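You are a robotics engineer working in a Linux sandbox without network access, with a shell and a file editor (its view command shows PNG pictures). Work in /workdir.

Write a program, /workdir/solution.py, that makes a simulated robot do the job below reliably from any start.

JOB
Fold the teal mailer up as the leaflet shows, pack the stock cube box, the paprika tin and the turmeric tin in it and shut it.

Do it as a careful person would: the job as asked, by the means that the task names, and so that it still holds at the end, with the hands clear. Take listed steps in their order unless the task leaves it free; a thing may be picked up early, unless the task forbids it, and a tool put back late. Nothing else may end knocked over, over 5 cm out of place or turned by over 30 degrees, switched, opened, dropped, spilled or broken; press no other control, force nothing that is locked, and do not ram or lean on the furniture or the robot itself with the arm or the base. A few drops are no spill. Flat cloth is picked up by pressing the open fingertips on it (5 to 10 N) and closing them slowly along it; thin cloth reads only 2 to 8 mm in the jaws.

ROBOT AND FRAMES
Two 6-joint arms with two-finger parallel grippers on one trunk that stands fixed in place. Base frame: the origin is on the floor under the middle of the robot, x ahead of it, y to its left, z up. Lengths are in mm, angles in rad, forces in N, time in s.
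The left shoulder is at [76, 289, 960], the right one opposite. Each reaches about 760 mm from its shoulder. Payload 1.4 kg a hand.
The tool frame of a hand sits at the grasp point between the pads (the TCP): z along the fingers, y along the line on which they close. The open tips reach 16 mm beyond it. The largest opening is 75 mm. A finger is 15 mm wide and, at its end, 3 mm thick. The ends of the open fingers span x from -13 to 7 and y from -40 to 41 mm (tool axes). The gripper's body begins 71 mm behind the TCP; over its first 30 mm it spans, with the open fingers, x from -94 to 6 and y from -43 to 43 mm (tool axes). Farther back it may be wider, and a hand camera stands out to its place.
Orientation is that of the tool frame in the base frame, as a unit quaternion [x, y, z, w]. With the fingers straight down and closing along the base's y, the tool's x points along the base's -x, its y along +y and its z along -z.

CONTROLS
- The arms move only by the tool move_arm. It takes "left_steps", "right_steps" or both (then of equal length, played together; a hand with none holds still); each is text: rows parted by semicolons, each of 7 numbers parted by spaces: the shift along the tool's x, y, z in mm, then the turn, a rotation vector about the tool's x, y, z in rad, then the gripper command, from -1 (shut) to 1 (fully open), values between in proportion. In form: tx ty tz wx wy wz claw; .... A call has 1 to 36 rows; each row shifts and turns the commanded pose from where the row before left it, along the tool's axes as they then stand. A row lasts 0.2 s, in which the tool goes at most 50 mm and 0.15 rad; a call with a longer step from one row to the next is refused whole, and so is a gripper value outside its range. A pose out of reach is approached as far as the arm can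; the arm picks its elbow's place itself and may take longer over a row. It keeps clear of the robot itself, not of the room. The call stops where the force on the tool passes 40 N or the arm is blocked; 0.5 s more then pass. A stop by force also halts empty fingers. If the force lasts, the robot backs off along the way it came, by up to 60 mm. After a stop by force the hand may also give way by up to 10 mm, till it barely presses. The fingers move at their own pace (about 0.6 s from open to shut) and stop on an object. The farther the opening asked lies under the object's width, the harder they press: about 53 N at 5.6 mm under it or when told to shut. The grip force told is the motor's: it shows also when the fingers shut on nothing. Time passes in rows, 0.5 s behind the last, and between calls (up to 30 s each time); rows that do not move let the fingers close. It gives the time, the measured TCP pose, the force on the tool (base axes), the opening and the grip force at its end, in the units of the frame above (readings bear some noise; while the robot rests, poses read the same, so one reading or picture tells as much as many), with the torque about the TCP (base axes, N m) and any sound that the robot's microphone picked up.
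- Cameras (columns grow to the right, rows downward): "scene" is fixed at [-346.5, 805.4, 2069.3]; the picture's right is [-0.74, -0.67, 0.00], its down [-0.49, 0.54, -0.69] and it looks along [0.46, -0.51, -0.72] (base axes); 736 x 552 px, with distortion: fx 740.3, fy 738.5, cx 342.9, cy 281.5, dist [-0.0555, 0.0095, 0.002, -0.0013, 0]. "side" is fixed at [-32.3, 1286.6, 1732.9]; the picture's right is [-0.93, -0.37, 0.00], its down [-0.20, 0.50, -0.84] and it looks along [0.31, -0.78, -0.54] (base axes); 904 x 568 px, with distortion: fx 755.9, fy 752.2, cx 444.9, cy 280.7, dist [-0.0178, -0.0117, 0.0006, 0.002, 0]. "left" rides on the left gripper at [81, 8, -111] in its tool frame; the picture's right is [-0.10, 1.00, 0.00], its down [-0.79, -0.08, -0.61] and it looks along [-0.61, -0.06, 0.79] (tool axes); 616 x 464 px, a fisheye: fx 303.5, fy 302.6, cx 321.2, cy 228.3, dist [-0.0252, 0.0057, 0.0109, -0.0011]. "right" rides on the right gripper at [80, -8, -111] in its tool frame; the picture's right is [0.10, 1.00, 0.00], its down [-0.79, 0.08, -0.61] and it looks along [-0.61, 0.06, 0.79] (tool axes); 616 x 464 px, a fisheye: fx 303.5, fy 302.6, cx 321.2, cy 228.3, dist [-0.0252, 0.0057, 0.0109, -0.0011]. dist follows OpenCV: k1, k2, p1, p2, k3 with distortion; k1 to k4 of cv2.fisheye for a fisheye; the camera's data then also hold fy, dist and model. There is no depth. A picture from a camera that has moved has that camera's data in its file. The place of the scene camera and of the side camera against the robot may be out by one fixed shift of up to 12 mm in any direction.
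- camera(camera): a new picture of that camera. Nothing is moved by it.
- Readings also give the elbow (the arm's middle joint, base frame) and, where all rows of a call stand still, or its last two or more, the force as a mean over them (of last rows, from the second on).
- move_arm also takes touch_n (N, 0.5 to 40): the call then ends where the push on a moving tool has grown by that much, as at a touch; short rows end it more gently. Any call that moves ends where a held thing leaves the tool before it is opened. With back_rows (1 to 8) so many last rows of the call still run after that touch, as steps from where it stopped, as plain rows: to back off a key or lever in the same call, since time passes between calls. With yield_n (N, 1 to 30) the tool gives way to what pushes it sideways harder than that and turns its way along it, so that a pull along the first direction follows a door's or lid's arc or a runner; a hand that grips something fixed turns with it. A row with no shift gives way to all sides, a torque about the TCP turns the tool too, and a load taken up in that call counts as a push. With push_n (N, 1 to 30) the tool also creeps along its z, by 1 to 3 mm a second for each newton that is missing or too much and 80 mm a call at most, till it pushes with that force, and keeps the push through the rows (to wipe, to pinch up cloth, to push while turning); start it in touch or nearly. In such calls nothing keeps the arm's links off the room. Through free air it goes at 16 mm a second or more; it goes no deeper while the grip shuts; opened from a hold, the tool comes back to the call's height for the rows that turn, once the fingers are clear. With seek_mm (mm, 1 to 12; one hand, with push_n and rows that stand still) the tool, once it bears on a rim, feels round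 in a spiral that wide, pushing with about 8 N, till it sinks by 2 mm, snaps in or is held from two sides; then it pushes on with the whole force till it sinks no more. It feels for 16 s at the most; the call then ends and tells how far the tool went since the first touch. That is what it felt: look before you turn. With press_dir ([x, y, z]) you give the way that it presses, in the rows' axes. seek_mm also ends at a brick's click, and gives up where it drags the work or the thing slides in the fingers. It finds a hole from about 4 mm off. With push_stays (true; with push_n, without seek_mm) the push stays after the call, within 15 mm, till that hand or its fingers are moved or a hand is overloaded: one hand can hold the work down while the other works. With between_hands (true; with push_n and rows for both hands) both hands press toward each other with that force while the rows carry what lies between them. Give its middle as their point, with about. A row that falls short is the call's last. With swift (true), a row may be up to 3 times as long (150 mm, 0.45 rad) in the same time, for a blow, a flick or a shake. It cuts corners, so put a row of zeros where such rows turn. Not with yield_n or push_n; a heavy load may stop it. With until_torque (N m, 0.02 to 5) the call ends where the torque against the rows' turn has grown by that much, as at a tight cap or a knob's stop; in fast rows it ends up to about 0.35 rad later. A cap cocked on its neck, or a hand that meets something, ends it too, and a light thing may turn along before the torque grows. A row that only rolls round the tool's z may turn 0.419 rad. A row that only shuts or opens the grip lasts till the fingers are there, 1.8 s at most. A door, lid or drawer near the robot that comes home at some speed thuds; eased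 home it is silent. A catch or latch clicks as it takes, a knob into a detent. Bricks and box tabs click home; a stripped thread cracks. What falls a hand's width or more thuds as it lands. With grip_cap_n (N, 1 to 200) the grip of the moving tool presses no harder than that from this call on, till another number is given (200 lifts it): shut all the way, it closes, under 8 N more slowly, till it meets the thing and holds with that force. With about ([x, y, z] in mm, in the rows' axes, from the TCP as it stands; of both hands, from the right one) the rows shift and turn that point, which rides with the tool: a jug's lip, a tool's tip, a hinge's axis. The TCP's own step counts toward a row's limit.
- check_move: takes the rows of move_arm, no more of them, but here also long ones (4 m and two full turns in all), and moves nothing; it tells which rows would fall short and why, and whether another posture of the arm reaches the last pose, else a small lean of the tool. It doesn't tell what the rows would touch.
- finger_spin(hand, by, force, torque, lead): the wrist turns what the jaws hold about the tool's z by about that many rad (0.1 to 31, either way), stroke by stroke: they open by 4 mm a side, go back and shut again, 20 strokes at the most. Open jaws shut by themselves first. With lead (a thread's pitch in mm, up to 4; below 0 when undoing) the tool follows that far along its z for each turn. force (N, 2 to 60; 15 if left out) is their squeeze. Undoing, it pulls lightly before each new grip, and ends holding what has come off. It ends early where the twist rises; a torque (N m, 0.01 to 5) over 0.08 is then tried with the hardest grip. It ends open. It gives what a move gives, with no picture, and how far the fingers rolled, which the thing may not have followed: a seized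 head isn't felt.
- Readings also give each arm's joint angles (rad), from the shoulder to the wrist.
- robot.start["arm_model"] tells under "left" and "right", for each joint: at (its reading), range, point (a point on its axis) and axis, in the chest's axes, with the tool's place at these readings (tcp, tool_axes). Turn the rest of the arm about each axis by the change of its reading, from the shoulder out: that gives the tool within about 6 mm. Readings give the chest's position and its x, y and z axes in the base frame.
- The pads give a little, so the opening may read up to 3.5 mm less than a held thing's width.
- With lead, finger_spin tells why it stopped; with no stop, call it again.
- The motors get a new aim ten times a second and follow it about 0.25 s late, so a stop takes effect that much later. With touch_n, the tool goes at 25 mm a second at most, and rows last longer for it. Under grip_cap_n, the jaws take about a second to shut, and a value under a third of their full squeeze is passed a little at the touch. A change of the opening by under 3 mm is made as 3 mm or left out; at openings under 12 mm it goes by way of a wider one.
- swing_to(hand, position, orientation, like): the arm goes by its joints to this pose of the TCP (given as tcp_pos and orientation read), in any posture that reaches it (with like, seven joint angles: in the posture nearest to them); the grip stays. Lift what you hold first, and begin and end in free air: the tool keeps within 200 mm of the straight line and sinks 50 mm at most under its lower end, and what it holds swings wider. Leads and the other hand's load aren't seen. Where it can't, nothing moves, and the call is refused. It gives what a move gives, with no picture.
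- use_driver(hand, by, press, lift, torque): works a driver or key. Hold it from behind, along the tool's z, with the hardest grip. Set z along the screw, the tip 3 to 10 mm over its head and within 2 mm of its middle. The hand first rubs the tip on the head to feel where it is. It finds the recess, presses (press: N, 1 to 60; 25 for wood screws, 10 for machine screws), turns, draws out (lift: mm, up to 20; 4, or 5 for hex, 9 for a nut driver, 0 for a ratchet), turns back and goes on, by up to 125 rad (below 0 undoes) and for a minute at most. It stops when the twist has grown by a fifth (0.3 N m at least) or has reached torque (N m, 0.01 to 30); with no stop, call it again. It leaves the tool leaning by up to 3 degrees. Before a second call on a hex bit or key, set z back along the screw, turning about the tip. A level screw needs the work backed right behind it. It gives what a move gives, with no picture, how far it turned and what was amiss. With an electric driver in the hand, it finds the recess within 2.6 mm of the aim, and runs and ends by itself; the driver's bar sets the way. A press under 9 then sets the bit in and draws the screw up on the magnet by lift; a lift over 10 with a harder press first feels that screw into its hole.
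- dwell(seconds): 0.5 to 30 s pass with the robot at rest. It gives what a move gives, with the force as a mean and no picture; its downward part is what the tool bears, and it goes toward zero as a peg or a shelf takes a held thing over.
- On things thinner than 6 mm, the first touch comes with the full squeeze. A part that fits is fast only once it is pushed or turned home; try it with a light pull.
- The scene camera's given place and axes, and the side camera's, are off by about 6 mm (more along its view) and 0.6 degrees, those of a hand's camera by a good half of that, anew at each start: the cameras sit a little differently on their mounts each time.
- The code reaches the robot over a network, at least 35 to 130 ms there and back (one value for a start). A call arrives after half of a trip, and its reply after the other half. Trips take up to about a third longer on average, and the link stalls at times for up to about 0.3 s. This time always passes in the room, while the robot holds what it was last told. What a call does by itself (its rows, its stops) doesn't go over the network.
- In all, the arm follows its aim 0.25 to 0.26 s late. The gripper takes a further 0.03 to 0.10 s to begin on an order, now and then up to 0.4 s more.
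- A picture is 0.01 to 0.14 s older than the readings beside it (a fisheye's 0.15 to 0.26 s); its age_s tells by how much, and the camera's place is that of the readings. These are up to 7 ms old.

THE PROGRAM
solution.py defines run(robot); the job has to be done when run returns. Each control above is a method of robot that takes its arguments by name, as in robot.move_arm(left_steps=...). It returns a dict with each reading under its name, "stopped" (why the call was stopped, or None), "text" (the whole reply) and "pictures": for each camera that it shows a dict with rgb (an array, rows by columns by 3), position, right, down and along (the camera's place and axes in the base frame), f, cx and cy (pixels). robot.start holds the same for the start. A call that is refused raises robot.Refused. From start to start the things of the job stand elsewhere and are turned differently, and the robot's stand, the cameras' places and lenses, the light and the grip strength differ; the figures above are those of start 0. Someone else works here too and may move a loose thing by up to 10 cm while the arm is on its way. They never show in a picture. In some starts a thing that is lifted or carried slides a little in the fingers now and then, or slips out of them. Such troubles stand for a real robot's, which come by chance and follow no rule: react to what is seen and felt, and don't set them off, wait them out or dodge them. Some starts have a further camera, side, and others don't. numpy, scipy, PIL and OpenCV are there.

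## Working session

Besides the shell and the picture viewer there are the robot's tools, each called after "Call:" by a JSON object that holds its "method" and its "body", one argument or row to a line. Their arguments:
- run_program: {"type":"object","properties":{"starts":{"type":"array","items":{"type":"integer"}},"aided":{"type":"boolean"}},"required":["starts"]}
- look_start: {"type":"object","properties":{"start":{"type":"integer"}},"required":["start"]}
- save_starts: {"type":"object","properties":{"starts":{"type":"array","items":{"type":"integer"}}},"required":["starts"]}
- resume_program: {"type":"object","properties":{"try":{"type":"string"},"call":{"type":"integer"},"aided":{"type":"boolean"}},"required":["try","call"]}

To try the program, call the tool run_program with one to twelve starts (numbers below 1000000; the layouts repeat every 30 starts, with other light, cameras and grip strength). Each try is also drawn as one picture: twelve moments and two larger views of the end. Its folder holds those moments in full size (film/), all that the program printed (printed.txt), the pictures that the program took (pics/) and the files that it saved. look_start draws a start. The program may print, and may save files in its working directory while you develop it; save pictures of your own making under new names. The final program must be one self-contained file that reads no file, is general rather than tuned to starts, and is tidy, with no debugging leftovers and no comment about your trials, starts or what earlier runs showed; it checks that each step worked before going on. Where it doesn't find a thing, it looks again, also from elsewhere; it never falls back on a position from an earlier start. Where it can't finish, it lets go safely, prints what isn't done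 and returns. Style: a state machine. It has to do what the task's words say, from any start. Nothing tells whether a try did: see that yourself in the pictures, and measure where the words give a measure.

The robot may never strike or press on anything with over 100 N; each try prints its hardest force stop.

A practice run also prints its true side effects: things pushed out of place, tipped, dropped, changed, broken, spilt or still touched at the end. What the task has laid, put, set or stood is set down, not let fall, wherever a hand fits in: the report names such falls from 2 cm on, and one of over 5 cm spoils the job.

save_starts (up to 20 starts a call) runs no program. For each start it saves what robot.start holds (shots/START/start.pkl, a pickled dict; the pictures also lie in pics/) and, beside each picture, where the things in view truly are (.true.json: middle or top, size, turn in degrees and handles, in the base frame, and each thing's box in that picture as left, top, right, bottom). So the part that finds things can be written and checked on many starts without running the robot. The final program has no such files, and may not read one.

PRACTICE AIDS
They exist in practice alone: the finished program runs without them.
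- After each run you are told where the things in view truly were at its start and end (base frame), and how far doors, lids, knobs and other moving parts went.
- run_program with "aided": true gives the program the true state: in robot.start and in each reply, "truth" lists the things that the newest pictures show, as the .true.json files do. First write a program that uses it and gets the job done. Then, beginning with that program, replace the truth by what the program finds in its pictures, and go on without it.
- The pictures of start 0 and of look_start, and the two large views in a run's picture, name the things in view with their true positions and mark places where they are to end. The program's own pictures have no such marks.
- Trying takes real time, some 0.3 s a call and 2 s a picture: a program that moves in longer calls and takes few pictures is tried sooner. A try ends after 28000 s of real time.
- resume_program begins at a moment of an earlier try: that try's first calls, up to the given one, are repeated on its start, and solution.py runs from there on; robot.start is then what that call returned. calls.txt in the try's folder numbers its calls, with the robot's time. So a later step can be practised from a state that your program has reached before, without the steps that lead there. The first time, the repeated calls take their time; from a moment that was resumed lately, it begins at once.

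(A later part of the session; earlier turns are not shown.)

```bash
cd /workdir; cat lg.sh; cat seg.sh; wc -l src/*.py; ./lg.sh 102_start148 | tail -60
```

```text
#!/bin/bash
# lg.sh run : brief log
grep -E "^==|TROUBLE|plan |calib|judged 0.[0-6]|after [2-9]|ERR\(.*\) .*:" runs/$1/log.txt | awk '/^==/{printf "\n%s |",$0;next} /plan there/{printf " there %s %s (%s %s %s)",$3,$4,$(NF-2),$(NF-1),$NF;next} /plan/{printf " %s %s",$2,$3;next} /ERR/{sub(/.*ERR/,"ERR");gsub(/ [A-Za-z]*=[-0-9]*| M\(.*\)/,"")} {printf " %s",$0}' | sed 's/ real[0-9]*//; s/== //; s/ the / /' | cut -c1-230; echo
#!/bin/bash
# seg.sh run call [count] : log of the step that begins at a call
awk -v c="[$2]" -v n=${3:-1} '/^==/{if(index($0,c))on=1; if(on&&k++>=n)exit} on' runs/$1/log.txt | sed 's/ real[0-9]*//' | cut -c1-190
   196 src/a_geom.py
   136 src/b_cam.py
   186 src/c_arm.py
    93 src/d_flat.py
   124 src/e_model.py
   266 src/f_room.py
   384 src/g_hands.py
   407 src/h_folds.py
    58 src/i_goods.py
   146 src/j_pack.py
   235 src/k_judge.py
   193 src/l_look.py
   109 src/m_job.py
     4 src/n_run.py
    56 src/z_dev.py
  2593 total
   calibrated [339.4 187 5.4] [2 1 4 1 2 1 4 2 2 112 2 3 2 3 3 4 2 2] M(333,170,5)
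lift left wing [70] t102 | 2.6 m-0.9 15.4 m14.5
raise back wall [90] t138 | 2.6 m0.0
set back wall [131] t206 | 79.5 m-6.7 there 6.1 m5.9 (444 282 20) 1.8 m10.8
set back wall [153] t250 | 2.8 m4.9 ERR(0,0,0) eRB:-32/-0
crease front wall [189] t317 | 2.9 m4.8
set front wall [211] t373 | 195.9 m-8.0 there 4.7 m7.3 (412 150 -25) 2.3 m10.9
set front wall [228] t434 | 2.7 m6.8
turn left back ear in [263] t503 | 12.4 m-2.3 there 3.6 m0.9 (369 203 2) 0.6 m8.2
turn left back ear in [280] t546 | 1.1 m3.2
turn left front ear in [310] t603 | 1.1 m2.6
turn right back ear in [339] t655 | 3.7 m0.2
turn right front ear in [369] t710 | 0.6 m5.7
crease right side [399] t764 | 3.0 m4.5
roll right side in [421] t812 | 0.3 m10.4 ERR(0,-0,0) eRB:81/90
flatten left wing [462] t870 | 0.7 m8.7   judged 0.69 wL=-2 ERR(-0,-1,0) eRB:81/90
crease left side [490] t928 | 1.2 m7.3   judged 0.69 M(372,187,1) ERR(1,-0,-0) eRB:81/90
roll left side in [512] t976 | 0.9 m4.3   judged 0.65 iL=99 ERR(0,-0,0) eLF:85/90 eLB:84/90 eRB:81/90
fold flap [556] t1038 | 0.9 m4.4   judged 0.67 lid=-8 flap=66 ERR(0,-1,0) eLF:85/90 eLB:84/90 eRB:81/90
fold right wing [587] t1096 | 26851.1 m-114.3 there 33.0 m-8.5 (403 157 8) 0.0 m19.7 ERR(-0,-1,-0) eLF:85/90 eLB:84/90 eRB:81/90
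fold right wing [605] t1148 | 7.5 m0.1 there 3.8 m1.5 (391 147 10)   judged 0.68 wR=103 ERR(-0,0,0) eLF:85/90 eLB:84/90 eRB:81/90
fold left wing [637] t1219 | 0.4 m9.2   judged 0.62 M(399,139,7) lid=2 wL=103 ERR(0,-0,0) eLF:85/90 eLB:84/90 eRB:81/90
pack turmeric tin [668] t1282 | 6.3 m-1.0   judged 0.64 M(397,138,8) wR=94 ERR(-0,-0,0) eLF:85/90 eLB:84/90 eRB:81/90
pack paprika tin [693] t1324 | 7.8 m-1.9 there 3.8 m2.4 (435 160 2) 0.1 m10.4   judged 0.61 M(429,142,2) flap=65 ERR(-0,0,0) eLF:85/90 eLB:84/90 eRB:81/90
pack paprika tin [710] t1364 | 3.7 m2.2   judged 0.65 M(430,150,1) ERR(0,0,0) eLF:85/90 eLB:84/90 eRB:81/90
pack stock cube box [733] t1406 | 0.7 m5.3   judged 0.65 ERR(1,-1,0) eLF:85/90 eLB:84/90 eRB:81/90
pack paprika tin [756] t1447 | 3.8 m-1.2   TROUBLE the paprika tin is not under the hand   judged 0.63 ERR(1,0,0) eLF:85/90 eLB:84/90 eRB:81/90
pack paprika tin [768] t1472 | 4.3 m-1.6   TROUBLE the paprika tin is not under the hand   judged 0.63 ERR(0,-0,0) eLF:85/90 eLB:84/90 eRB:81/90
pack paprika tin [780] t1497 | 4.5 m-1.5   TROUBLE the paprika tin is not under the hand   judged 0.65 ERR(0,0,0) eLF:85/90 eLB:84/90 eRB:81/90
pack paprika tin [792] t1522 |
```

```bash
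cd /workdir; cat src/j_pack.py; cat src/m_job.py
```

```text
# ---------------------------------------------------------------- packing

PADS = vec(-3, 0, 8)


def heading_of(v):
    return np.degrees(np.arctan2(v[1], v[0]))


def leaning(heading, lean):
    """A hand that closes level and points down and along a heading."""
    return rz(heading) @ ry(-lean) @ DOWN


class Packer(Folds):

    def __init__(self, body):
        super().__init__(body)
        self.goods, self.taken_at = self.room.goods, None

    def packed(self, name):
        thing, frame = self.goods[name], inverse(self.mailer.frame)
        u, v, w = np.abs(carry(frame @ thing.T, coloured_part(name))).max(0)
        return u < 58 and v < 82 and w < 50

    def packing(self, name, slot, flip):
        """A thing is taken across its width and set down at a slot of the floor, leaning about as it did when it was taken."""
        thing, hand = self.goods[name], 'right'
        middle, width, length = thing.T[:3, 3], 2 * (thing.half[1] + thing.radius), thing.half[0] + thing.radius
        radial, wide = heading_of(middle - self.body[hand].chain.shoulder), min(75.0, width + 24)
        square = (heading_of(thing.T[:3, 0]) - radial + 90) % 180 - 90

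        def build(m, p):
            heading = radial + (square - 180 * flip * np.sign(square) if name == BOX else p['heading'])
            pick = pose(leaning(heading, p['lean']), middle) @ pose(p=-PADS)
            pick = shifted(pick, max(0, middle[2] - 7 - lowest(pick, width)) * UP)
            held, lean, u, v = carry(inverse(pick), middle), p['lean'] + p['tip'], slot[0] + p['u'], slot[1] + p['v']

            def over(u, w, lean):
                return pose(leaning(m.place[2] + p['turn'], lean), m.spot('floor', u, v, w)) @ pose(p=-held)
            put = over(u, 3 + 10 * cosd(p['tip']) + length * abs(sind(p['tip'])), lean)
            put = shifted(put, max(0, TABLE + 4 - lowest(put, width)) * UP)
            high, loose = max(lean, p['high lean']), min(75.0, width + 10)
            steps = [Step(shifted(pick, 40 * UP), width=wide), Step(pick, width=wide), Step(shifted(pick, 70 * UP), width=width),
                     *(Step(T, width=width) for T in (over(-65, 100, high), over(-18, 78, high), shifted(put, m.way(-4, 0, 24)))),
                     Step(put, width=loose), Step(shifted(drawn_back(put, 40), 6 * UP), width=loose), Step(over(-65, 100, high), width=loose)]
            return [(m, {hand: step}) for step in steps]
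        free = {'lean': (46 if name == BOX else 33, 10), 'tip': (0, 7), 'high lean': (46, 10), 'u': (0, 2), 'v': (0, 1), 'turn': (0, 4 if name == BOX else 10)}
        return build, free if name == BOX else {**free, 'heading': (0, 25)}

    def neighbour(self, name, T):
        """The nearest other thing to one that would lie at a pose, and the gap between them."""
        corners = coloured_part(name)[:, :2]
        outline = carry(T, np.pad(rim(corners[ConvexHull(corners).vertices], 8)[0], ((0, 0), (0, 1))))
        return min(((other, other.gap_in_plan(outline).min()) for key, other in self.goods.items() if key != name), key=itemgetter(1))

    def free_slots(self, name):
        """The usual places for a thing on the floor, each moved as far as it takes to clear the others; the best first."""
        usual, reach = ([(31, 0)], 36) if name == BOX else ([(-17, 30), (-17, -30)], 54)
        grid = np.array(list(product(range(-23, 35, 2), range(-reach, reach + 1, 3))), float)
        crowded = np.array([max(0, 7 - self.neighbour(name, self.mailer.frame @ pose(p=(*slot, 13)))[1]) for slot in grid])
        costs = sorted((np.linalg.norm(grid - slot, axis=1) + 6 * crowded for slot in usual), key=np.min)
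        return [grid[cost.argmin()] for cost in costs if cost.min() < costs[0].min() + 15]

    def pack(self, name):
        hand, arm, thing = 'right', self.body['right'], self.goods[name]
        self.room.in_hand, self.room.far = name, max(self.room.far, thing.T[0, 3] + 70)
        slots = self.free_slots(name)
        ways = [self.packing(name, slots[0], flip) for flip in (0, 1)] if name == BOX else [self.packing(name, slot, 0) for slot in slots]
        hover, pick, lifted, *way_in, put, clear, away = steps = [steps[hand] for _, steps in self.plan(ways)]
        self.room.in_hand = None
        self.make_room(hand, steps)
        self.arrive({hand: hover})
        self.grasp(name, hover, pick)
        self.go({hand: Step(shifted(arm.meant, 70 * UP))}, speed=90)
        self.still_holds(name)
        self.room.in_hand = name
        self.haul(way_in[0].T)
        self.still_holds(name)
        self.confirm()
        self.go({hand: [step.T for step in way_in[1:]]}, speed=70)
        held, aside = inverse(pick.T) @ thing.T, np.zeros(3)
        for tries_left in (2, 1, 0):
            if self.lower(shifted(put.T, aside)) or not tries_left:
                break
            aside += 7 * unit(((put.T @ held)[:3, 3] - self.neighbour(name, put.T @ held)[0].T[:3, 3]) * LEVEL)
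            self.go({hand: shifted(put.T, aside + 26 * UP)}, speed=40)
        self.goods[name] = thing.at(pose((put.T @ held)[:3, :3], (arm.now @ held)[:3, 3]))
        self.let_go()
        self.go({hand: [clear.changed(aside), away]}, speed=70)

    def haul(self, goal):
        self.go({'right': self.room.route('right', goal, self.body['right'].width, self.mailer, 30.0)}, speed=150, spin=0.5, by_joints=True)

    def lower(self, T):
        """Set the thing in the fingers down. Tells whether it has got all the way."""
        arm = self.body['right']
        self.go({'right': [Step(shifted(T, 3 * UP), speed=40), Step(T, -3 * UP, speed=15)]})
        self.note(f'put h{arm.now[2, 3] - T[2, 3]:.1f} w{arm.width:.1f}')
        return arm.now[2, 3] < T[2, 3] + 9

    def let_go(self):
        arm, self.taken_at = self.body['right'], None
        self.go({'right': [Step(arm.now, width=min(75.0, arm.width + more)) for more in (5, 5, 11, 11)]})

    def put_back(self):
        """Return a thing that is still in the fingers to where it was taken."""
        T, self.taken_at = self.taken_at, None
        if T is not None and self.body['right'].width > 15:
            self.haul(shifted(T, 70 * UP))
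            self.lower(T)
            self.let_go()

    def grasp(self, name, hover, pick):
        """Look at the thing from just above, line the fingers up with it, come down and shut them."""
        hand, arm, planned, trim = 'right', self.body['right'], self.goods[name].T, np.zeros(3)
        for looks in range(6):
            seen = self.sight_good(name)
            twist = (heading_of(seen[:3, 0]) - heading_of(planned[:3, 0]) + 90) % 180 - 90 if name == BOX else 0.0
            shift = (seen[:3, 3] - planned[:3, 3]) * LEVEL
            if np.linalg.norm(shift) > 18 or abs(twist) > 12:
                raise Moved(f'the {name} has moved')
            change = pose(p=shift) @ about(planned, UP, twist)
            off = carry(inverse(change @ hover.T), carry(arm.now, PADS)) - PADS
            self.note(f'aim {off}')
            if abs(off[1]) < (0.9 + 0.3 * looks if name == BOX else 3) and np.linalg.norm(off) < 5 + looks:
                break
            trim -= 0.5 * (looks > 0) * (change @ hover.T)[:3, :3] @ off
            self.go({hand: [shifted(change @ hover.T, trim)] * 2}, speed=30)
        else:
            raise Trouble(f'the fingers cannot be lined up with the {name}')
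        T = change @ pick.T
        self.go({hand: [Step(shifted(T, trim + 22 * UP), speed=60), *[shifted(T, trim)] * 2]}, speed=30)
        self.note(f'down {carry(inverse(T), arm.now[:3, 3])}')
        if arm.now[2, 3] > T[2, 3] + 7:
            raise Trouble(f'a finger has landed on the {name}')
        self.go({hand: [Step(shifted(T, trim), width=0.0)] * 6}, grip_cap_n=GRIP)
        self.taken_at = T
        self.note(f'shut w{arm.width:.1f}')
        self.still_holds(name)

    def still_holds(self, name):
        if self.body['right'].width < 15:
            raise Trouble(f'the {name} is not in the fingers')


# ---------------------------------------------------------------- the job

class State(Enum):
    SURVEY, INSPECT, WORK, SHIFT, RECOVER, GIVE_UP, END = range(7)


class Job(Looker):
    """A state machine: look, do the leaflet's first step that is not done yet, and look again."""

    def __init__(self, robot):
        super().__init__(Body(robot))
        self.tries, self.shifts, self.mishaps = Counter(), Counter(), 0
        self.step, self.action = 'find the mailer and the goods', None
        self.better_place = self.trouble = None

    def leaflet(self):
        """The steps that are still to do, in their order."""
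        a = self.mailer.angles

        def short(name, step, angle):
            return a[name] < angle - 3 * self.tries[step]
        if all(angle < 45 for name, angle in a.items() if 'ear' in name):
            if a['back'] < 12 and a['left wing'] < 10:
                yield 'lift the left wing', self.pinch_wing
            if a['back'] < 44:
                yield 'raise the back wall', self.raise_back
            if short('back', 'set the back wall', 90 if a['front'] < 45 else 79):
                yield 'set the back wall', self.press_back
            if a['front'] < 16:
                yield 'crease the front wall', partial(self.kink, 'front', 65)
            if short('front', 'set the front wall', 87):
                yield 'set the front wall', self.press_front
        for hand, end in product(SIDE, ('back', 'front')):
            if hand not in self.latched and a[f'{hand} outer'] < 45 and short(f'{hand} {end} ear', f'turn the {hand} {end} ear in', 76):
                yield f'turn the {hand} {end} ear in', partial(self.turn_ear, hand, end)
        for hand in ('right', 'left'):
            if hand not in self.latched:
                if a[f'{hand} wing'] > 8:
                    yield f'flatten the {hand} wing', partial(self.twist, [hand], f'{hand} wing', -22)
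                if a[f'{hand} outer'] < 6:
                    yield f'crease the {hand} side', partial(self.kink, f'{hand} outer', 27)
                yield f'roll the {hand} side in', partial(self.roll_side, hand)
        if not self.tries['tuck the flap in']:
            if a['flap'] < 50:
                yield 'fold the flap', partial(self.twist, list(SIDE), 'flap', 118, -30)
            for hand in ('right', 'left'):
                if short(f'{hand} wing', f'fold the {hand} wing', 94):
                    yield f'fold the {hand} wing', partial(self.crimp_wing, hand)
            for name in sorted(GOODS, key=lambda name: np.linalg.norm(self.goods[name].T[:3, 3] - self.body['right'].chain.shoulder)):
                if not self.packed(name):
                    yield f'pack the {name}', partial(self.pack, name)
        if a['lid'] < 64:
            yield 'tuck the flap in', self.tuck
        if a['lid'] < 86:
            yield 'press the lid shut', self.press_lid

    def on_survey(self):
        self.survey()
        return State.INSPECT

    def on_inspect(self):
        unseen = self.inspect()
        for name in unseen:
            if self.step == f'pack the {name}':
                self.search_goods([name])
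        self.step, self.action = next(self.leaflet(), (None, None))
        return State.END if self.step is None else State.WORK if self.tries[self.step] < 5 else State.GIVE_UP

    def on_work(self):
        self.may_move = self.shifts[self.step] < 2 + self.tries[self.step]
        self.tries[self.step] += 1
        try:
            self.action()
        except Misplaced as misplaced:
            self.tries[self.step] -= 1
            self.better_place = misplaced.args[0]
            return State.SHIFT
        return State.INSPECT

    def on_shift(self):
        self.shifts[self.step] += 1
        self.shift_to(self.better_place)
        flat = max(self.mailer.angles.values()) < 5
        return State.SURVEY if flat and np.linalg.norm((self.mailer.place - self.surveyed.place)[:2]) > 90 else State.INSPECT

    def on_recover(self):
        self.mishaps += 1
        if self.mishaps > 25:
            return State.GIVE_UP
        if self.mailer is not None:
            self.put_back()
            self.back_off('other arm' in str(self.trouble))
        return State.INSPECT if self.room.board else State.SURVEY

    def on_give_up(self):
        with suppress(Trouble):
            self.park()
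        print(f'Not done: {self.step}, and all that follows it. Last trouble: {self.trouble or "the step had no effect"}.')
        return State.END

    def run(self, state=State.SURVEY):
        while state is not State.END:
            try:
                state = getattr(self, 'on_' + state.name.lower())()
            except (Trouble, self.body.robot.Refused) as trouble:
                self.note(f'TROUBLE {trouble}')
                self.trouble, state = trouble, State.RECOVER
```

```bash
cd /workdir; cat src/l_look.py src/i_goods.py; ./seg.sh 102_start148 668 6
```

```text
# ---------------------------------------------------------------- looking

def lookout(hand, target, heading, elevation, distance):
    """The step in which a hand's camera has a target in plain view above the fingertips."""
    camera = target - distance * rz(heading) @ vec(cosd(elevation), 0, -sind(elevation))
    return Step(pose(leaning(heading, 76 - elevation), camera) @ pose(p=-MOUNTS[hand][:3, 3]), width=75.0)


def share_in_view(camera, place):
    """How much of the flat blank's outline a hand's camera would see above the fingers."""
    x, y, z = carry(inverse(camera) @ frame_of(place), outline_points()[0]).T
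    return np.mean((np.abs(np.arctan2(x, z)) < 0.9) & (np.abs(np.arctan2(y, z) + 0.2) < 0.55))


class Looker(Packer):
    """Finds the mailer and the goods, and keeps track of them."""

    def __init__(self, body):
        super().__init__(body)
        self.fixed = {name: None for name in ('scene', 'side') if name in body.robot.start['pictures']}
        self.last_seen = self.surveyed = None

    def view(self, camera):
        view = self.body.look(camera)
        if self.fixed.get(camera) is not None:
            view.pose = self.fixed[camera]
        for hand, arm in self.body.arms.items():
            centres = carry(arm.stand(arm.errors), balls(arm.chain, (arm.q + arm.errors[:6])[None], np.array([arm.width]))[0])
            if hand != camera:
                view.hide(centres, RADII + 6)
            else:
                finger = np.vstack([FINGERTIP, FINGER_SKIN]) + (0, arm.width / 2, 0)
                for part in (finger, finger * (1, -1, 1), PALM * (1, 1.7, 1)):
                    view.hide_solid(carry(arm.now, part))
        if camera in self.fixed:
            view.hide_solid(block((0, TRUNK_FRONT), (-400, 400), (TRUNK_HIGH - 40, TRUNK_HIGH)))
        if self.taken_at is not None:
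            view.hide(self.body['right'].now[None, :3, 3], [48])
        return view

    def park(self):
        for hand in SIDE if self.mailer else ():
            if self.body[hand].now[2, 3] < TABLE + 68:
                self.rest(hand)
        self.go({hand: [Step(pose(DOWN, (270, 400 * s, 950)), width=75.0)] for hand, s in SIDE.items()}, speed=200, by_joints=True)
        self.body.align()

    def locate_blank(self):
        """The blank's rough place from the fixed cameras, or else from the hands' cameras."""
        views = [self.view(name) for name in self.fixed]
        place, share = find_blank(views)
        for hand, s in SIDE.items():
            if share < 1.12:
                self.go({hand: lookout(hand, vec(460, 100 * s, TABLE), -35 * s, 55, 450)}, speed=200, by_joints=True)
                views.append(self.view(hand))
                self.park()
                place, share = find_blank(views)
        if share < 0.8:
            raise Trouble('the flat mailer is nowhere to be seen')
        return place, views

    def study_blank(self, hand, place):
        """Pictures of the blank from many attitudes of a hand, each with the camera's pose over the blank. They also show the camera's mount."""
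        arm, s, rng, middle = self.body[hand], SIDE[hand], np.random.default_rng(1), vec(*place[:2], TABLE)
        near = middle + (arm.chain.shoulder - middle) * LEVEL * max(0, 1 - 560 / np.linalg.norm((middle - arm.chain.shoulder) * LEVEL))
        poses = [lookout(hand, middle + 60 * UP, heading * s, 55, 400).T for heading in (-60, -35)]
        poses += [pose(leaning(rng.uniform(-70, 70) + 10 - 20 * s, rng.uniform(-15, 40)) @ rx(rng.uniform(-25, 25)),
                       near + rng.uniform((-60, -120, 70), (90, 120, 130))) for _ in range(400)]
        poses = [T for T in poses if share_in_view(T @ arm.mount, place) > 0.4]
        poses = [T for T in poses if leeway(arm.joints_for(T)) > 0.12][:10]
        shots, mounts = [], []
        while poses:
            T = poses.pop(np.argmin([np.abs(arm.joints_for(T) - arm.q).max() for T in poses]))
            self.go({hand: [T, T]}, speed=200, spin=0.7, by_joints=True)
            view = self.view(hand)
            seen = find_blank([view], place[2] + np.arange(-9, 10, 3))[0]
            camera, weight, count = camera_over_blank(view, inverse(frame_of(seen)) @ view.pose)
            shots += [(view, camera, weight)] * (count > 60)
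            mounts.append(find_mount(view, MOUNTS[hand]))
        mounts = [mount for mount in mounts if mount is not None]
        if len(shots) < 6 or not mounts:
            raise Trouble(f'the {hand} camera sees too little of the mailer')
        arm.mount = MOUNTS[hand] @ nudge(np.median(mounts, 0))
        self.park()
        return shots

    def survey(self):
        """The flat blank is the ruler by which both arms and all cameras are set right."""
        self.park()
        place, _ = self.locate_blank()
        shots = self.study_blank('left', place) + self.study_blank('right', place)
        after, views = self.locate_blank()
        if np.linalg.norm(after - place) > 9:
            raise Moved('the mailer has moved')
        place, misfit = calibrate(self.body, shots, place)
        self.note(f'calibrated {place} {np.round(misfit).astype(int)}')
        for view in views[:len(self.fixed)]:
            camera, _, count = camera_over_blank(view, inverse(frame_of(find_blank([view], [place[2]])[0])) @ view.pose)
            if count > 120:
                self.fixed[view.name] = frame_of(place) @ camera
        self.mailer = self.last_seen = self.surveyed = Mailer(place)
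        if self.room.board is None:
            self.room.edge, self.room.far = find_table_edge(self.view('scene'), place), max(self.mailer.cloud[:, 0].max() + 10, 650)
            self.note(f'edge {self.room.edge}')
            self.search_goods(GOODS)
            self.room.board = BOARD.at(pose(self.goods[BOX].T[:3, :3], self.goods['paprika tin'].T[:3, 3] - 16 * UP))

    def support(self, spot):
        """The height of what lies under a point of the map."""
        point = vec(*spot, TABLE + 6)
        return TABLE + (3 if self.mailer.holds(point) else 12 if not self.room.board or self.room.board.gap(point) < 0 else 0)

    def trusted(self):
        return [self.view(name) for name, camera in self.fixed.items() if camera is not None]

    def track_good(self, name, views):
        """Find a thing where it was, or else anywhere in reach. Tells whether it was seen."""
        share, T = fit_good(views, name, self.goods[name].T[:3, 3]) if name in self.goods else (0, None)
        if share < 0.5:
            reach = np.linalg.norm(MAP - self.body['right'].chain.shoulder[:2], axis=2) < 760
            T = find_good(views, name, reach & (MAP[..., 0] > self.room.edge - 60), self.support)
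        if T is not None:
            self.goods[name] = GOODS[name].at(T)
        return T is not None

    def search_goods(self, names):
        """Look for things with the right hand's camera from one place after another till all are found."""
        names, shoulder = list(names), self.body['right'].chain.shoulder
        targets = [self.goods[name].T[:3, 3] for name in names if name in self.goods][:1]
        for target in targets + [vec(x, y, TABLE) for x, y in ((480, -200), (420, 40), (420, -380), (600, -60))]:
            steps = [lookout('right', target, heading_of(target - shoulder), elevation, 360) for elevation in (58, 50, 42)]
            step = next((step for step in steps if leeway(self.body['right'].joints_for(step.T)) > 0.02), None)
            if names and step:
                try:
                    self.make_room('right', [step])
                    self.travel('right', step.T, step.width)
                except Blocked:
                    continue
                views = [self.view('right')] + self.trusted()
                names = [name for name in names if not self.track_good(name, views)]
        for name in names:
            if name not in self.goods or not self.packed(name):
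                raise Trouble(f'the {name} is nowhere to be seen')

    def sight_good(self, name):
        if not self.track_good(name, [self.view('right')]):
            raise Moved(f'the {name} is not under the hand')
        return self.goods[name].T

    def inspect(self):
        """Look at the mailer with both hands from its front corners, and at the goods."""
        m, self.room.in_hand = self.mailer, None
        target = m.spot('floor', 25, 0, 25 + 55 * sind(m.angles['back']) * cosd(m.angles['lid']))

        def build(p):
            return [(m, {hand: lookout(hand, target, 0.5 * m.place[2] - s * p[hand], p['elevation'], p['distance']) for hand, s in SIDE.items()})]
        free = {'left': (48, 10), 'right': (48, 10), 'elevation': (54, 4), 'distance': (400, 30)}
        self.arrive(build(self.room.best(build, free)[2])[0][1])
        self.body.align()
        views = [self.view(hand) for hand in SIDE] + self.trusted()
        self.perceive(views)
        return [name for name in GOODS if not self.track_good(name, views)]

    def judge(self, views):
        """The mailer as the pictures show it. It is looked for as it should be after the last step, and as it was before."""
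        known = {name: self.mailer.angles[name] for hand in self.latched for name in NAMES if re.match(f'{hand} (top|inner|.*ear)', name)}
        known.update({f'{hand} {part}': 0.0 for hand in self.unrolled for part in ('top', 'inner')})
        fit = recognised(views, [self.mailer.bent(known), self.mailer.bent({**self.last_seen.angles, **known})], known)
        self.note(f'judged {fit.share():.2f}')
        if fit.share() < 0.35:
            raise Trouble('the mailer is not to be made out')
        return mailer_of(fit.state)

    def perceive(self, views):
        """Take in the mailer as it is seen. What lies in it has moved with it."""
        self.mailer = self.judge(views)
        motion = self.mailer.frame @ inverse(self.last_seen.frame)
        self.goods.update({name: thing.at(motion @ thing.T) for name, thing in self.goods.items() if self.last_seen.holds(thing.T[:3, 3])})
        self.latched = {hand for hand in self.latched if self.mailer.angles[f'{hand} outer'] > 70}
        self.last_seen = self.mailer

    def confirm(self):
        """Make sure that the mailer still lies where the hands have come for it."""
        self.compare([self.view(hand) for hand in SIDE] + self.trusted()[:1])

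    def compare(self, views):
        fit = Fit(views, self.mailer, NAMES)
        fit.polish((10, 6, 4, 3))
        self.note(f'confirmed {fit.share():.2f} {(fit.state - fit.expected)[:3]}')
        if fit.share() < 0.25 or np.linalg.norm((fit.state - fit.expected)[:3] * (1, 1, 1.5)) > 6:
            raise Moved('the mailer has moved')


# ---------------------------------------------------------------- seeing the goods

BOX = 'stock cube box'
GOODS = {BOX: Thing(pose(), (18, 34, 10)), 'paprika tin': Thing(pose(), (0, 0, 10), 22), 'turmeric tin': Thing(pose(), (0, 0, 10), 22)}
BOARD = Thing(pose(), (135, 60, 6))


def coloured_part(name):
    """Corners of what has a thing's own colour: the whole box, the lid of a tin."""
    if name == BOX:
        return np.array(block((-18, 18), (-34, 34), (-10, 10)), float)
    return np.array([(22 * cosd(angle), 22 * sind(angle), z) for angle in range(0, 360, 12) for z in (-2, 10)])


def without_print(image, size):
    return cv2.morphologyEx(image, cv2.MORPH_CLOSE, cv2.getStructuringElement(cv2.MORPH_ELLIPSE, (int(size) | 1,) * 2))


def find_good(views, name, allowed, support):
    """The pose of a thing somewhere on the allowed part of the map, or None. support gives the height of what lies under a point."""
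    tint = without_print(np.max([view.overhead(view.tints[name], TABLE + 26) for view in views], 0), 7)
    score, found = (cv2.blur(tint, (9, 9)) - 0.7 * cv2.blur(tint, (27, 27))) * allowed, [(0.0, None)]
    while score.max() > 0.15 and len(found) < 5 and found[-1][0] < 0.8:
        spot = MAP.reshape(-1, 2)[score.argmax()]
        found.append(fit_good(views, name, vec(*spot, support(spot) + 10)))
        score = score * (np.linalg.norm(MAP - spot, axis=2) > 40)
    share, T = max(found, key=lambda fit: fit[0])
    return T if share > 0.55 else None


def fit_good(views, name, middle):
    """Fit a thing's outline to pictures. Gives the share of it that shows in the best of them, and the thing's pose."""
    corners, scales = coloured_part(name), [view.focal[0] / np.linalg.norm(middle - view.pose[:3, 3]) for view in views]
    tints = [without_print(view.tints[name], 26 * scale) for view, scale in zip(views, scales)]

    def placed(x):
        return pose(rz(x[3]), middle + x[:3])

    def edges(view, tint, scale, T, mm):
        points, along = rim(corners[ConvexHull(view.project(carry(T, corners))).vertices], 4.0)
        points = points + 2 * along
        pixels, normals = across(view, carry(T, points), along @ T[:3, :3].T, view.pose)
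        normals *= np.sign(((view.project(T[:3, 3]) - pixels) * normals).sum(1))[:, None]
        where, height, _, _ = find_steps(tint, pixels, normals, max(2.0, mm * scale))
        seen = pixels + (where[:, None] - 0.8 * (name == BOX)) * normals
        good = (height > 0.25) & (sample(view.hidden, seen - 3 * normals, 1.0) < 0.5)
        return lambda x: np.where(good, ((view.project(carry(placed(x), points)) - seen) * normals).sum(1), 9 * mm) / max(1.2, 1.5 * scale)

    def refined(start):
        x = start
        for mm in (14, 7, 3, 2):
            offsets = [edges(*each, placed(x), mm) for each in zip(views, tints, scales)]
            x = least_squares(lambda x: np.concatenate([off(x) for off in offsets] + [(x - start) / (20, 20, 0.5, 40)]), x,
                              loss='cauchy', f_scale=mm / 3).x
        return max((np.abs(off(x)) < 1.2).mean() for off in offsets), placed(x)
    return max((refined(vec(0, 0, 0, yaw)) for yaw in (range(-75, 90, 30) if name == BOX else (0,))), key=lambda fit: fit[0])
== pack the turmeric tin [668] t1282
  plan 6.3 m-1.0 32 2 41 1 1 0 12
  aim [7.8 3.8 2.5]
  aim [4.8 2.1 1.9]
  down [2.7 0.6 -0.2]
  shut w42.8
  confirmed 0.64 [0.2 0.7 0.3]
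  put h1.3 w42.8 wR=101
  judged 0.64 M(397,138,8) wR=94
  SEEN (403.2,154.7,8.5) F=88 B=90 lid=3 flap=64 eLF=85 eRF=86 eLB=84 eRB=81 oL=90 oR=90 tL=79 tR=79 iL=101 iR=101 wL=103 wR=93 ERR(-0,-0,0) eLF:85/90 eLB:84/90 eRB:81/90
== pack the paprika tin [693] t1324
  plan 7.8 m-1.9 32 2 40 0 0 -1 0
  plan there 3.8 m2.4 33 1 49 0 -1 -1 0 435 160 2
  plan 0.1 m10.4 22 12 0 1
  confirmed 0.64 [-3 -0.4 0.1]
  took w2.5 M(397,138,742,8)
  carried M(429,143,743,2,t2) flap=64
  judged 0.61 M(429,142,2) flap=65
  SEEN (435.5,159.7,2.3) F=88 B=91 lid=2 flap=64 eLF=85 eRF=86 eLB=84 eRB=81 oL=89 oR=90 tL=79 tR=79 iL=101 iR=101 wL=103 wR=93 ERR(-0,0,0) eLF:85/90 eLB:84/90 eRB:81/90
== pack the paprika tin [710] t1364
  plan 3.7 m2.2 33 1 49 0 0 -1 -0
  aim [3.6 1.5 -1.3]
  down [0.6 0.1 -0.9]
  shut w42.8
  confirmed 0.61 [0.1 -0.2 0.1]
  put h0.1 w42.8 M(432,150,0) F=89 B=90 wL=95
  judged 0.65 M(430,150,1)
  SEEN (436.4,167.9,1.4) F=87 B=90 lid=2 flap=64 eLF=85 eRF=86 eLB=84 eRB=81 oL=90 oR=89 tL=79 tR=79 iL=101 iR=101 wL=94 wR=93 ERR(0,0,0) eLF:85/90 eLB:84/90 eRB:81/90
== pack the stock cube box [733] t1406
  plan 0.7 m5.3 47 -2 50 0 0 0
  aim [3.6 0.6 0.4]
  down [0.9 -0.3 0.9]
  shut w67.3
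  confirmed 0.67 [0.1 0.4 0.1]
  put h0.9 w67.3
  judged 0.65
  SEEN (436.9,167.3,1.4) F=87 B=90 lid=2 flap=64 eLF=85 eRF=86 eLB=84 eRB=81 oL=89 oR=90 tL=79 tR=79 iL=101 iR=101 wL=94 wR=93 ERR(1,-1,0) eLF:85/90 eLB:84/90 eRB:81/90
== pack the paprika tin [756] t1447
  plan 3.8 m-1.2 31 5 49 0 0 1 0
  TROUBLE the paprika tin is not under the hand
  judged 0.63
  SEEN (436.8,167.9,1.4) F=87 B=90 lid=2 flap=64 eLF=85 eRF=86 eLB=84 eRB=81 oL=89 oR=90 tL=79 tR=79 iL=101 iR=101 wL=94 wR=93 ERR(1,0,0) eLF:85/90 eLB:84/90 eRB:81/90
== pack the paprika tin [768] t1472
  plan 4.3 m-1.6 34 2 47 0 0 1 -0
  TROUBLE the paprika tin is not under the hand
  judged 0.63
  SEEN (436.4,167.8,1.4) F=87 B=90 lid=1 flap=64 eLF=85 eRF=86 eLB=84 eRB=81 oL=89 oR=90 tL=79 tR=79 iL=101 iR=101 wL=94 wR=93 ERR(0,-0,0) eLF:85/90 eLB:84/90 eRB:81/90
```

```bash
cd /workdir; ./lg.sh 102_start129 | grep -A40 "fold left wing"; cat x_dev.py; cat src/z_dev.py; cat mk.sh
```

```text
fold left wing [592] t1106 | 1.0 m7.4 ERR(-1,-1,-0) eLF:85/90 eLB:85/90 eRB:82/90
pack stock cube box [623] t1165 | 3.5 m2.8 ERR(-2,-1,-0) eLF:85/90 eLB:85/90 eRB:82/90
pack paprika tin [648] t1207 | 4.8 m2.0 ERR(-1,-0,-0) eLF:85/90 eLB:85/90 eRB:82/90
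fold right wing [673] t1249 | 22.9 m-0.1 there 9.5 m2.3 (412 127 9) 0.1 m10.0 ERR(-2,-0,-0) eLF:85/90 eLB:85/90 eRB:82/90
fold right wing [690] t1290 | 15.2 m1.3 there 17.8 m-1.8 (446 145 6) ERR(-1,-0,-0) eLF:85/90 eLB:85/90 eRB:82/90
pack turmeric tin [718] t1354 | 10.0 m-1.4 there 6.1 m1.4 (419 -11 -10)   TROUBLE the right hand cannot reach [715 -150 811] ERR(-1,0,-0) eLF:85/90 eLB:85/90 eRB:82/90
pack turmeric tin [730] t1380 | 9.3 m-1.4 there 5.4 m2.0 (420 -6 -10)   TROUBLE stopped in row 12 (right hand): the arm was blocked (hand on something outside); the commanded pose is now the measured one   TROUBLE stopped in row 7
pack turmeric tin [746] t1413 | 5.0 m1.9 ERR(-1,0,-0) eLF:85/90 eLB:85/90 eRB:82/90
pack paprika tin [775] t1464 | 14004.1 m-95.4 there 11687.9 m-90.5 (412 172 6)   TROUBLE there is no room for the hands ERR(-1,0,0) eLF:85/90 eLB:85/90 eRB:82/90
pack paprika tin [784] t1478 | 3281.4 m-80.4 there 27836.1 m-113.9 (429 65 11)   TROUBLE there is no room for the hands ERR(-1,1,-0) eLF:85/90 eLB:85/90 eRB:82/90
pack paprika tin [793] t1492 | 24417.4 m-110.7 there 11989.0 m-91.3 (419 -24 -3) 3.1 m12.5 ERR(-2,-0,-0) eLF:85/90 eLB:85/90 eRB:82/90   TROUBLE the paprika tin is nowhere to be seen ERR(-2,-1,-0) eLF:85/90 eLB:85/90 eRB:82/90   T

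import re,time,gzip
def pack_view(v):
    d={k:getattr(v,k) for k in('focal','centre','dist','fisheye','pose','name')};d['png']=cv2.imencode('.png',v.rgb)[1];d['hidden']=cv2.imencode('.png',np.uint8(v.hidden))[1];return d
class Dev(Job):
    aided=True;stop_at=None;record=True
    def __init__(s,robot):
        Job.__init__(s,robot);s.aided=bool(robot.start.get('truth'));s.log=open('log.txt','a',1);s.old={};s.n=0;s.t0=time.time();s.seen=[]
    def note(s,tag):
        t=tline(s.body.robot.last).split();old=s.old;new={}
        for w in t:
            k=w.split('=')[0] if '=' in w else 'M';new[k]=w if k=='M' else f"{k}={float(w.split('=')[1]):.0f}"
        s.old={**old,**new};line=' '.join([tag,*[v for k,v in new.items() if old.get(k)!=v],*s.body.sounds])
        print(' ',re.sub(r' +',' ',re.sub(r'(\d)\.( |\])',r'\1\2',line)).replace('[ ','[').replace('-0 ','0 ').replace(',741,',',').replace(',t0)',')'),file=s.log);s.body.sounds.clear()
    def view(s,c):
        v=Job.view(s,c);s.seen.append(s.body.robot.last.get('truth'));s.seen=s.seen[-4:];return v
    def true_state(s,n):
        T={}
        for t in s.seen[-n:]: T.update({x['name']:x for x in t or []})
        return true_mailer({'truth':list(T.values())},s.mailer),T
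    gauge=np.eye(4);limit=2200
    def gauged(s,m):
        F=s.gauge@m.frame;return Mailer((*F[:2,3],heading_of(F[:3,0])),m.angles)
    def search_goods(s,names):
        if s.room.board is None: s.regauge()
        Job.search_goods(s,names)
    def regauge(s):
        if s.aided: s.gauge=s.mailer.frame@inverse(s.true_state(2)[0].frame)
    def survey(s):
        first=s.room.board is None;Job.survey(s)
        if not first: s.regauge()
    def keep(s,views,kind,m=None):
        t,T=s.true_state(len(views));t=s.gauged(t) if 'teal mailer' in T else t
        if s.record: pickle.dump(dict(views=[pack_view(v) for v in views],kind=kind,step=s.step,guess=(s.mailer.place,s.mailer.angles),seen=(s.last_seen.place,s.last_seen.angles),true=(t.place,t.angles),T=T,gauge=s.gauge,latched=set(s.latched),goods={k:v.T for k,v in s.goods.items()}),open(f'rec_{s.body.robot.n:04d}.pkl','wb'))
        return t
    def judge(s,views):
        t=s.keep(views,'inspect');m=Job.judge(s,views);x,y=state_of(m),state_of(t);e=x-y
        s.note('SEEN '+mline(m)+(f' ERR({e[0]:.0f},{e[1]:.0f},{e[2]:.0f}) '+' '.join(f"{SHORT[TN[n]]}:{a:.0f}/{b:.0f}" for n,a,b in zip(NAMES[1:],x[3:],y[3:]) if abs(a-b)>4) if s.aided else ''))
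        return m
    def compare(s,views):
        try: Job.compare(s,views)
        except Moved: s.keep(views,'confirm');raise
    def on_recover(s):
        r=Job.on_recover(s);return State.GIVE_UP if s.mishaps>7 else r
    def on_inspect(s):
        r=Job.on_inspect(s);s.save(f'{s.body.robot.n:04d}')
        print(f'== {s.step} [{s.body.robot.n}] t{s.body.reading.get("time_s",0):.0f} real{time.time()-s.t0:.0f}',file=s.log)
        return State.END if s.tries[s.step]>=4 or s.body.reading['time_s']>s.limit or s.stop_at and s.step and re.search(s.stop_at,s.step) else r
    KEEP='gauge fixed goods board taken_at tries shifts mishaps latched unrolled step'.split()
    def save(s,name):
        pickle.dump(dict(n=s.body.robot.n,arms={h:{k:v for k,v in a.__dict__.items() if k!='chain'} for h,a in s.body.arms.items()},place=s.mailer.place,angles=s.mailer.angles,
            room=(s.room.edge,s.room.far),last=dict(LAST),keep={k:getattr(s,k) for k in s.KEEP if k not in('goods','board')},goods={k:v.T for k,v in s.goods.items()},board=s.room.board.T),open(f'ck_{name}.pkl','wb'))
    def report(s):
        print(dict((k,v) for k,v in s.tries.items() if v>1),'shifts',sum(s.shifts.values()),'mishaps',s.mishaps,'end at',s.step,mline(s.mailer) if s.mailer else '')
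def resume(robot,path,cls=None):
    d=pickle.load(open('/workdir/runs/'+path,'rb'));robot=Counted(robot,d['n'])
    if 'left_tcp_pos' not in robot.start: robot.start=robot.dwell(seconds=0.5)
    robot.start.setdefault('pictures',{});j=(cls or Dev)(robot);j.__dict__.update(d['keep']);LAST.update(d['last'])
    for h in SIDE: j.body[h].__dict__.update(d['arms'][h])
    j.mailer=j.last_seen=j.surveyed=Mailer(d['place'],d['angles']);j.room.edge,j.room.far=d['room'];j.goods.update({k:GOODS[k].at(T) for k,T in d['goods'].items()});j.room.board=BOARD.at(d['board'])
    return j


# ---- development aids
import pickle, os, sys
np.set_printoptions(precision=1, suppress=True, linewidth=200)
SHORT={'front wall':'F','back wall':'B','left front ear':'eLF','right front ear':'eRF','left back ear':'eLB','right back ear':'eRB','left outer wall':'oL','right outer wall':'oR','left wall top':'tL','right wall top':'tR','left inner wall':'iL','right inner wall':'iR','lid':'lid','left lid wing':'wL','right lid wing':'wR','tuck flap':'flap'}
def truth(r):
    return {t['name'].replace('teal mailer ',''):t for t in r.get('truth') or []}
LAST={}
def tline(r):
    T=truth(r);m=T.get('teal mailer');s=''
    if m: s=f"M({m['centre'][0]:.0f},{m['centre'][1]:.0f},{m['centre'][2]:.0f},{m['yaw']+90:.0f},t{m['tilt']})"
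    return s+' '+' '.join(f"{k}={T[n]['now']:.1f}" for n,k in SHORT.items() if n in T and abs(T[n]['now'])>=1.5)
class Counted:
    def __init__(s,robot,n=0): s._r=robot;s.n=n;s.start=robot.start;s.Refused=robot.Refused;s.last=robot.start
    def __getattr__(s,k):
        f=getattr(s._r,k)
        def g(**a):
            s.n+=1;s.last=f(**a)
            if 'out of reach' in s.last['text']: print('SHORT',[l for l in s.last['text'].split(chr(10)) if 'out of reach' in l])
            LAST.update({n:t['now'] for n,t in truth(s.last).items() if 'now' in t});return s.last
        return g
TN={'front':'front wall','back':'back wall','lid':'lid','flap':'tuck flap'}
for h_ in SIDE: TN.update({f'{h_} front ear':f'{h_} front ear',f'{h_} back ear':f'{h_} back ear',f'{h_} outer':f'{h_} outer wall',f'{h_} top':f'{h_} wall top',f'{h_} inner':f'{h_} inner wall',f'{h_} wing':f'{h_} lid wing'})
def true_mailer(r,m):
    T=truth(r);A=dict(m.angles)
    for n,t in TN.items():
        if t in T: A[n]=T[t]['now']
        elif t in LAST: A[n]=LAST[t]
    if 'teal mailer' not in T: return Mailer(m.place,A)
    c=T['teal mailer'];pl=vec(*c['centre'][:2],(c['yaw']+180)%180-90);z=Mailer((0,0,0),A);P=[(0,0)];Q=[c['centre'][:2]]
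    for n,t in TN.items():
        if t in T and n not in('lid','flap') and 'wing' not in n and all(TN[q] in T for q in TN if q in (PANELS[n][0],)):
            o=PANELS[n][1][:3,3].copy()
            if 'ear' in n: o[0]=np.sign(o[0])*89
            P.append(carry(z.fold(n),o)[:2]);Q.append(T[t]['pivot'][:2])
    P,Q=np.array(P),np.array(Q)
    x=least_squares(lambda x:np.r_[(P@rz(x[2])[:2,:2].T+x[:2]-Q).ravel(),x[2]-pl[2]],pl,loss='soft_l1').x
    return Mailer(x,A)
def mline(m): return f'({m.place[0]:.1f},{m.place[1]:.1f},{m.place[2]:.1f}) '+' '.join(f"{SHORT[TN[n]]}={a:.0f}" for n,a in m.angles.items() if abs(a)>.5)
def draw(moments,out,body=None):
    from PIL import Image,ImageDraw
    views=[np.array([[0,-1,0],[-1,0,0],[0,0,1.]]),np.array([[0,-1,0],[0,0,-1],[-1,0,0.]]),np.array([[-1,0,0],[0,0,-1],[0,1,0.]])]
    S=.62;W,H=400,290;im=Image.new('RGB',(W*3,H*len(moments)),'white');d=ImageDraw.Draw(im)
    for i,(m,steps) in enumerate(moments):
        for j,V in enumerate(views):
            c=m.frame[:3,3]+(0,0,130 if j else 0);f=lambda P:((np.asarray(P)-c)@V.T)*S+(W*j+W/2,H*i+H/2+(30 if j else 0),0);polys=[]
            for n,(_,_,o) in PANELS.items(): polys.append((f(carry(m.fold(n),np.c_[o,o[:,0]*0+1.5])),(90,200,190)))
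            for h,s in steps.items():
                col=(255,150,150) if h=='left' else (150,150,255);F=FINGER+(0,s.width/2,0)
                for X in(F,F*(1,-1,1),PALM,CAMERA):
                    P=f(carry(s.T,X));polys.append((P[ConvexHull(P[:,:2],qhull_options='QJ').vertices],col))
                ch=Chain(SIDE[h]);B=f(balls(ch,ch.solve(s.T)[None],np.array([s.width]))[0])
                for p,r in zip(B[-11:],RADII[-11:]*S): d.ellipse([p[0]-r,p[1]-r,p[0]+r,p[1]+r],outline=col)
            for P,col in sorted(polys,key=lambda t:t[0][:,2].mean()): d.polygon([tuple(p[:2]) for p in P],fill=col,outline='black')
    im.save(out)
#!/bin/bash
# mk.sh exp.py : experiment program = library + aids + experiment
cat src/[a-y]_*.py src/z_dev.py "$@" > solution.py
```

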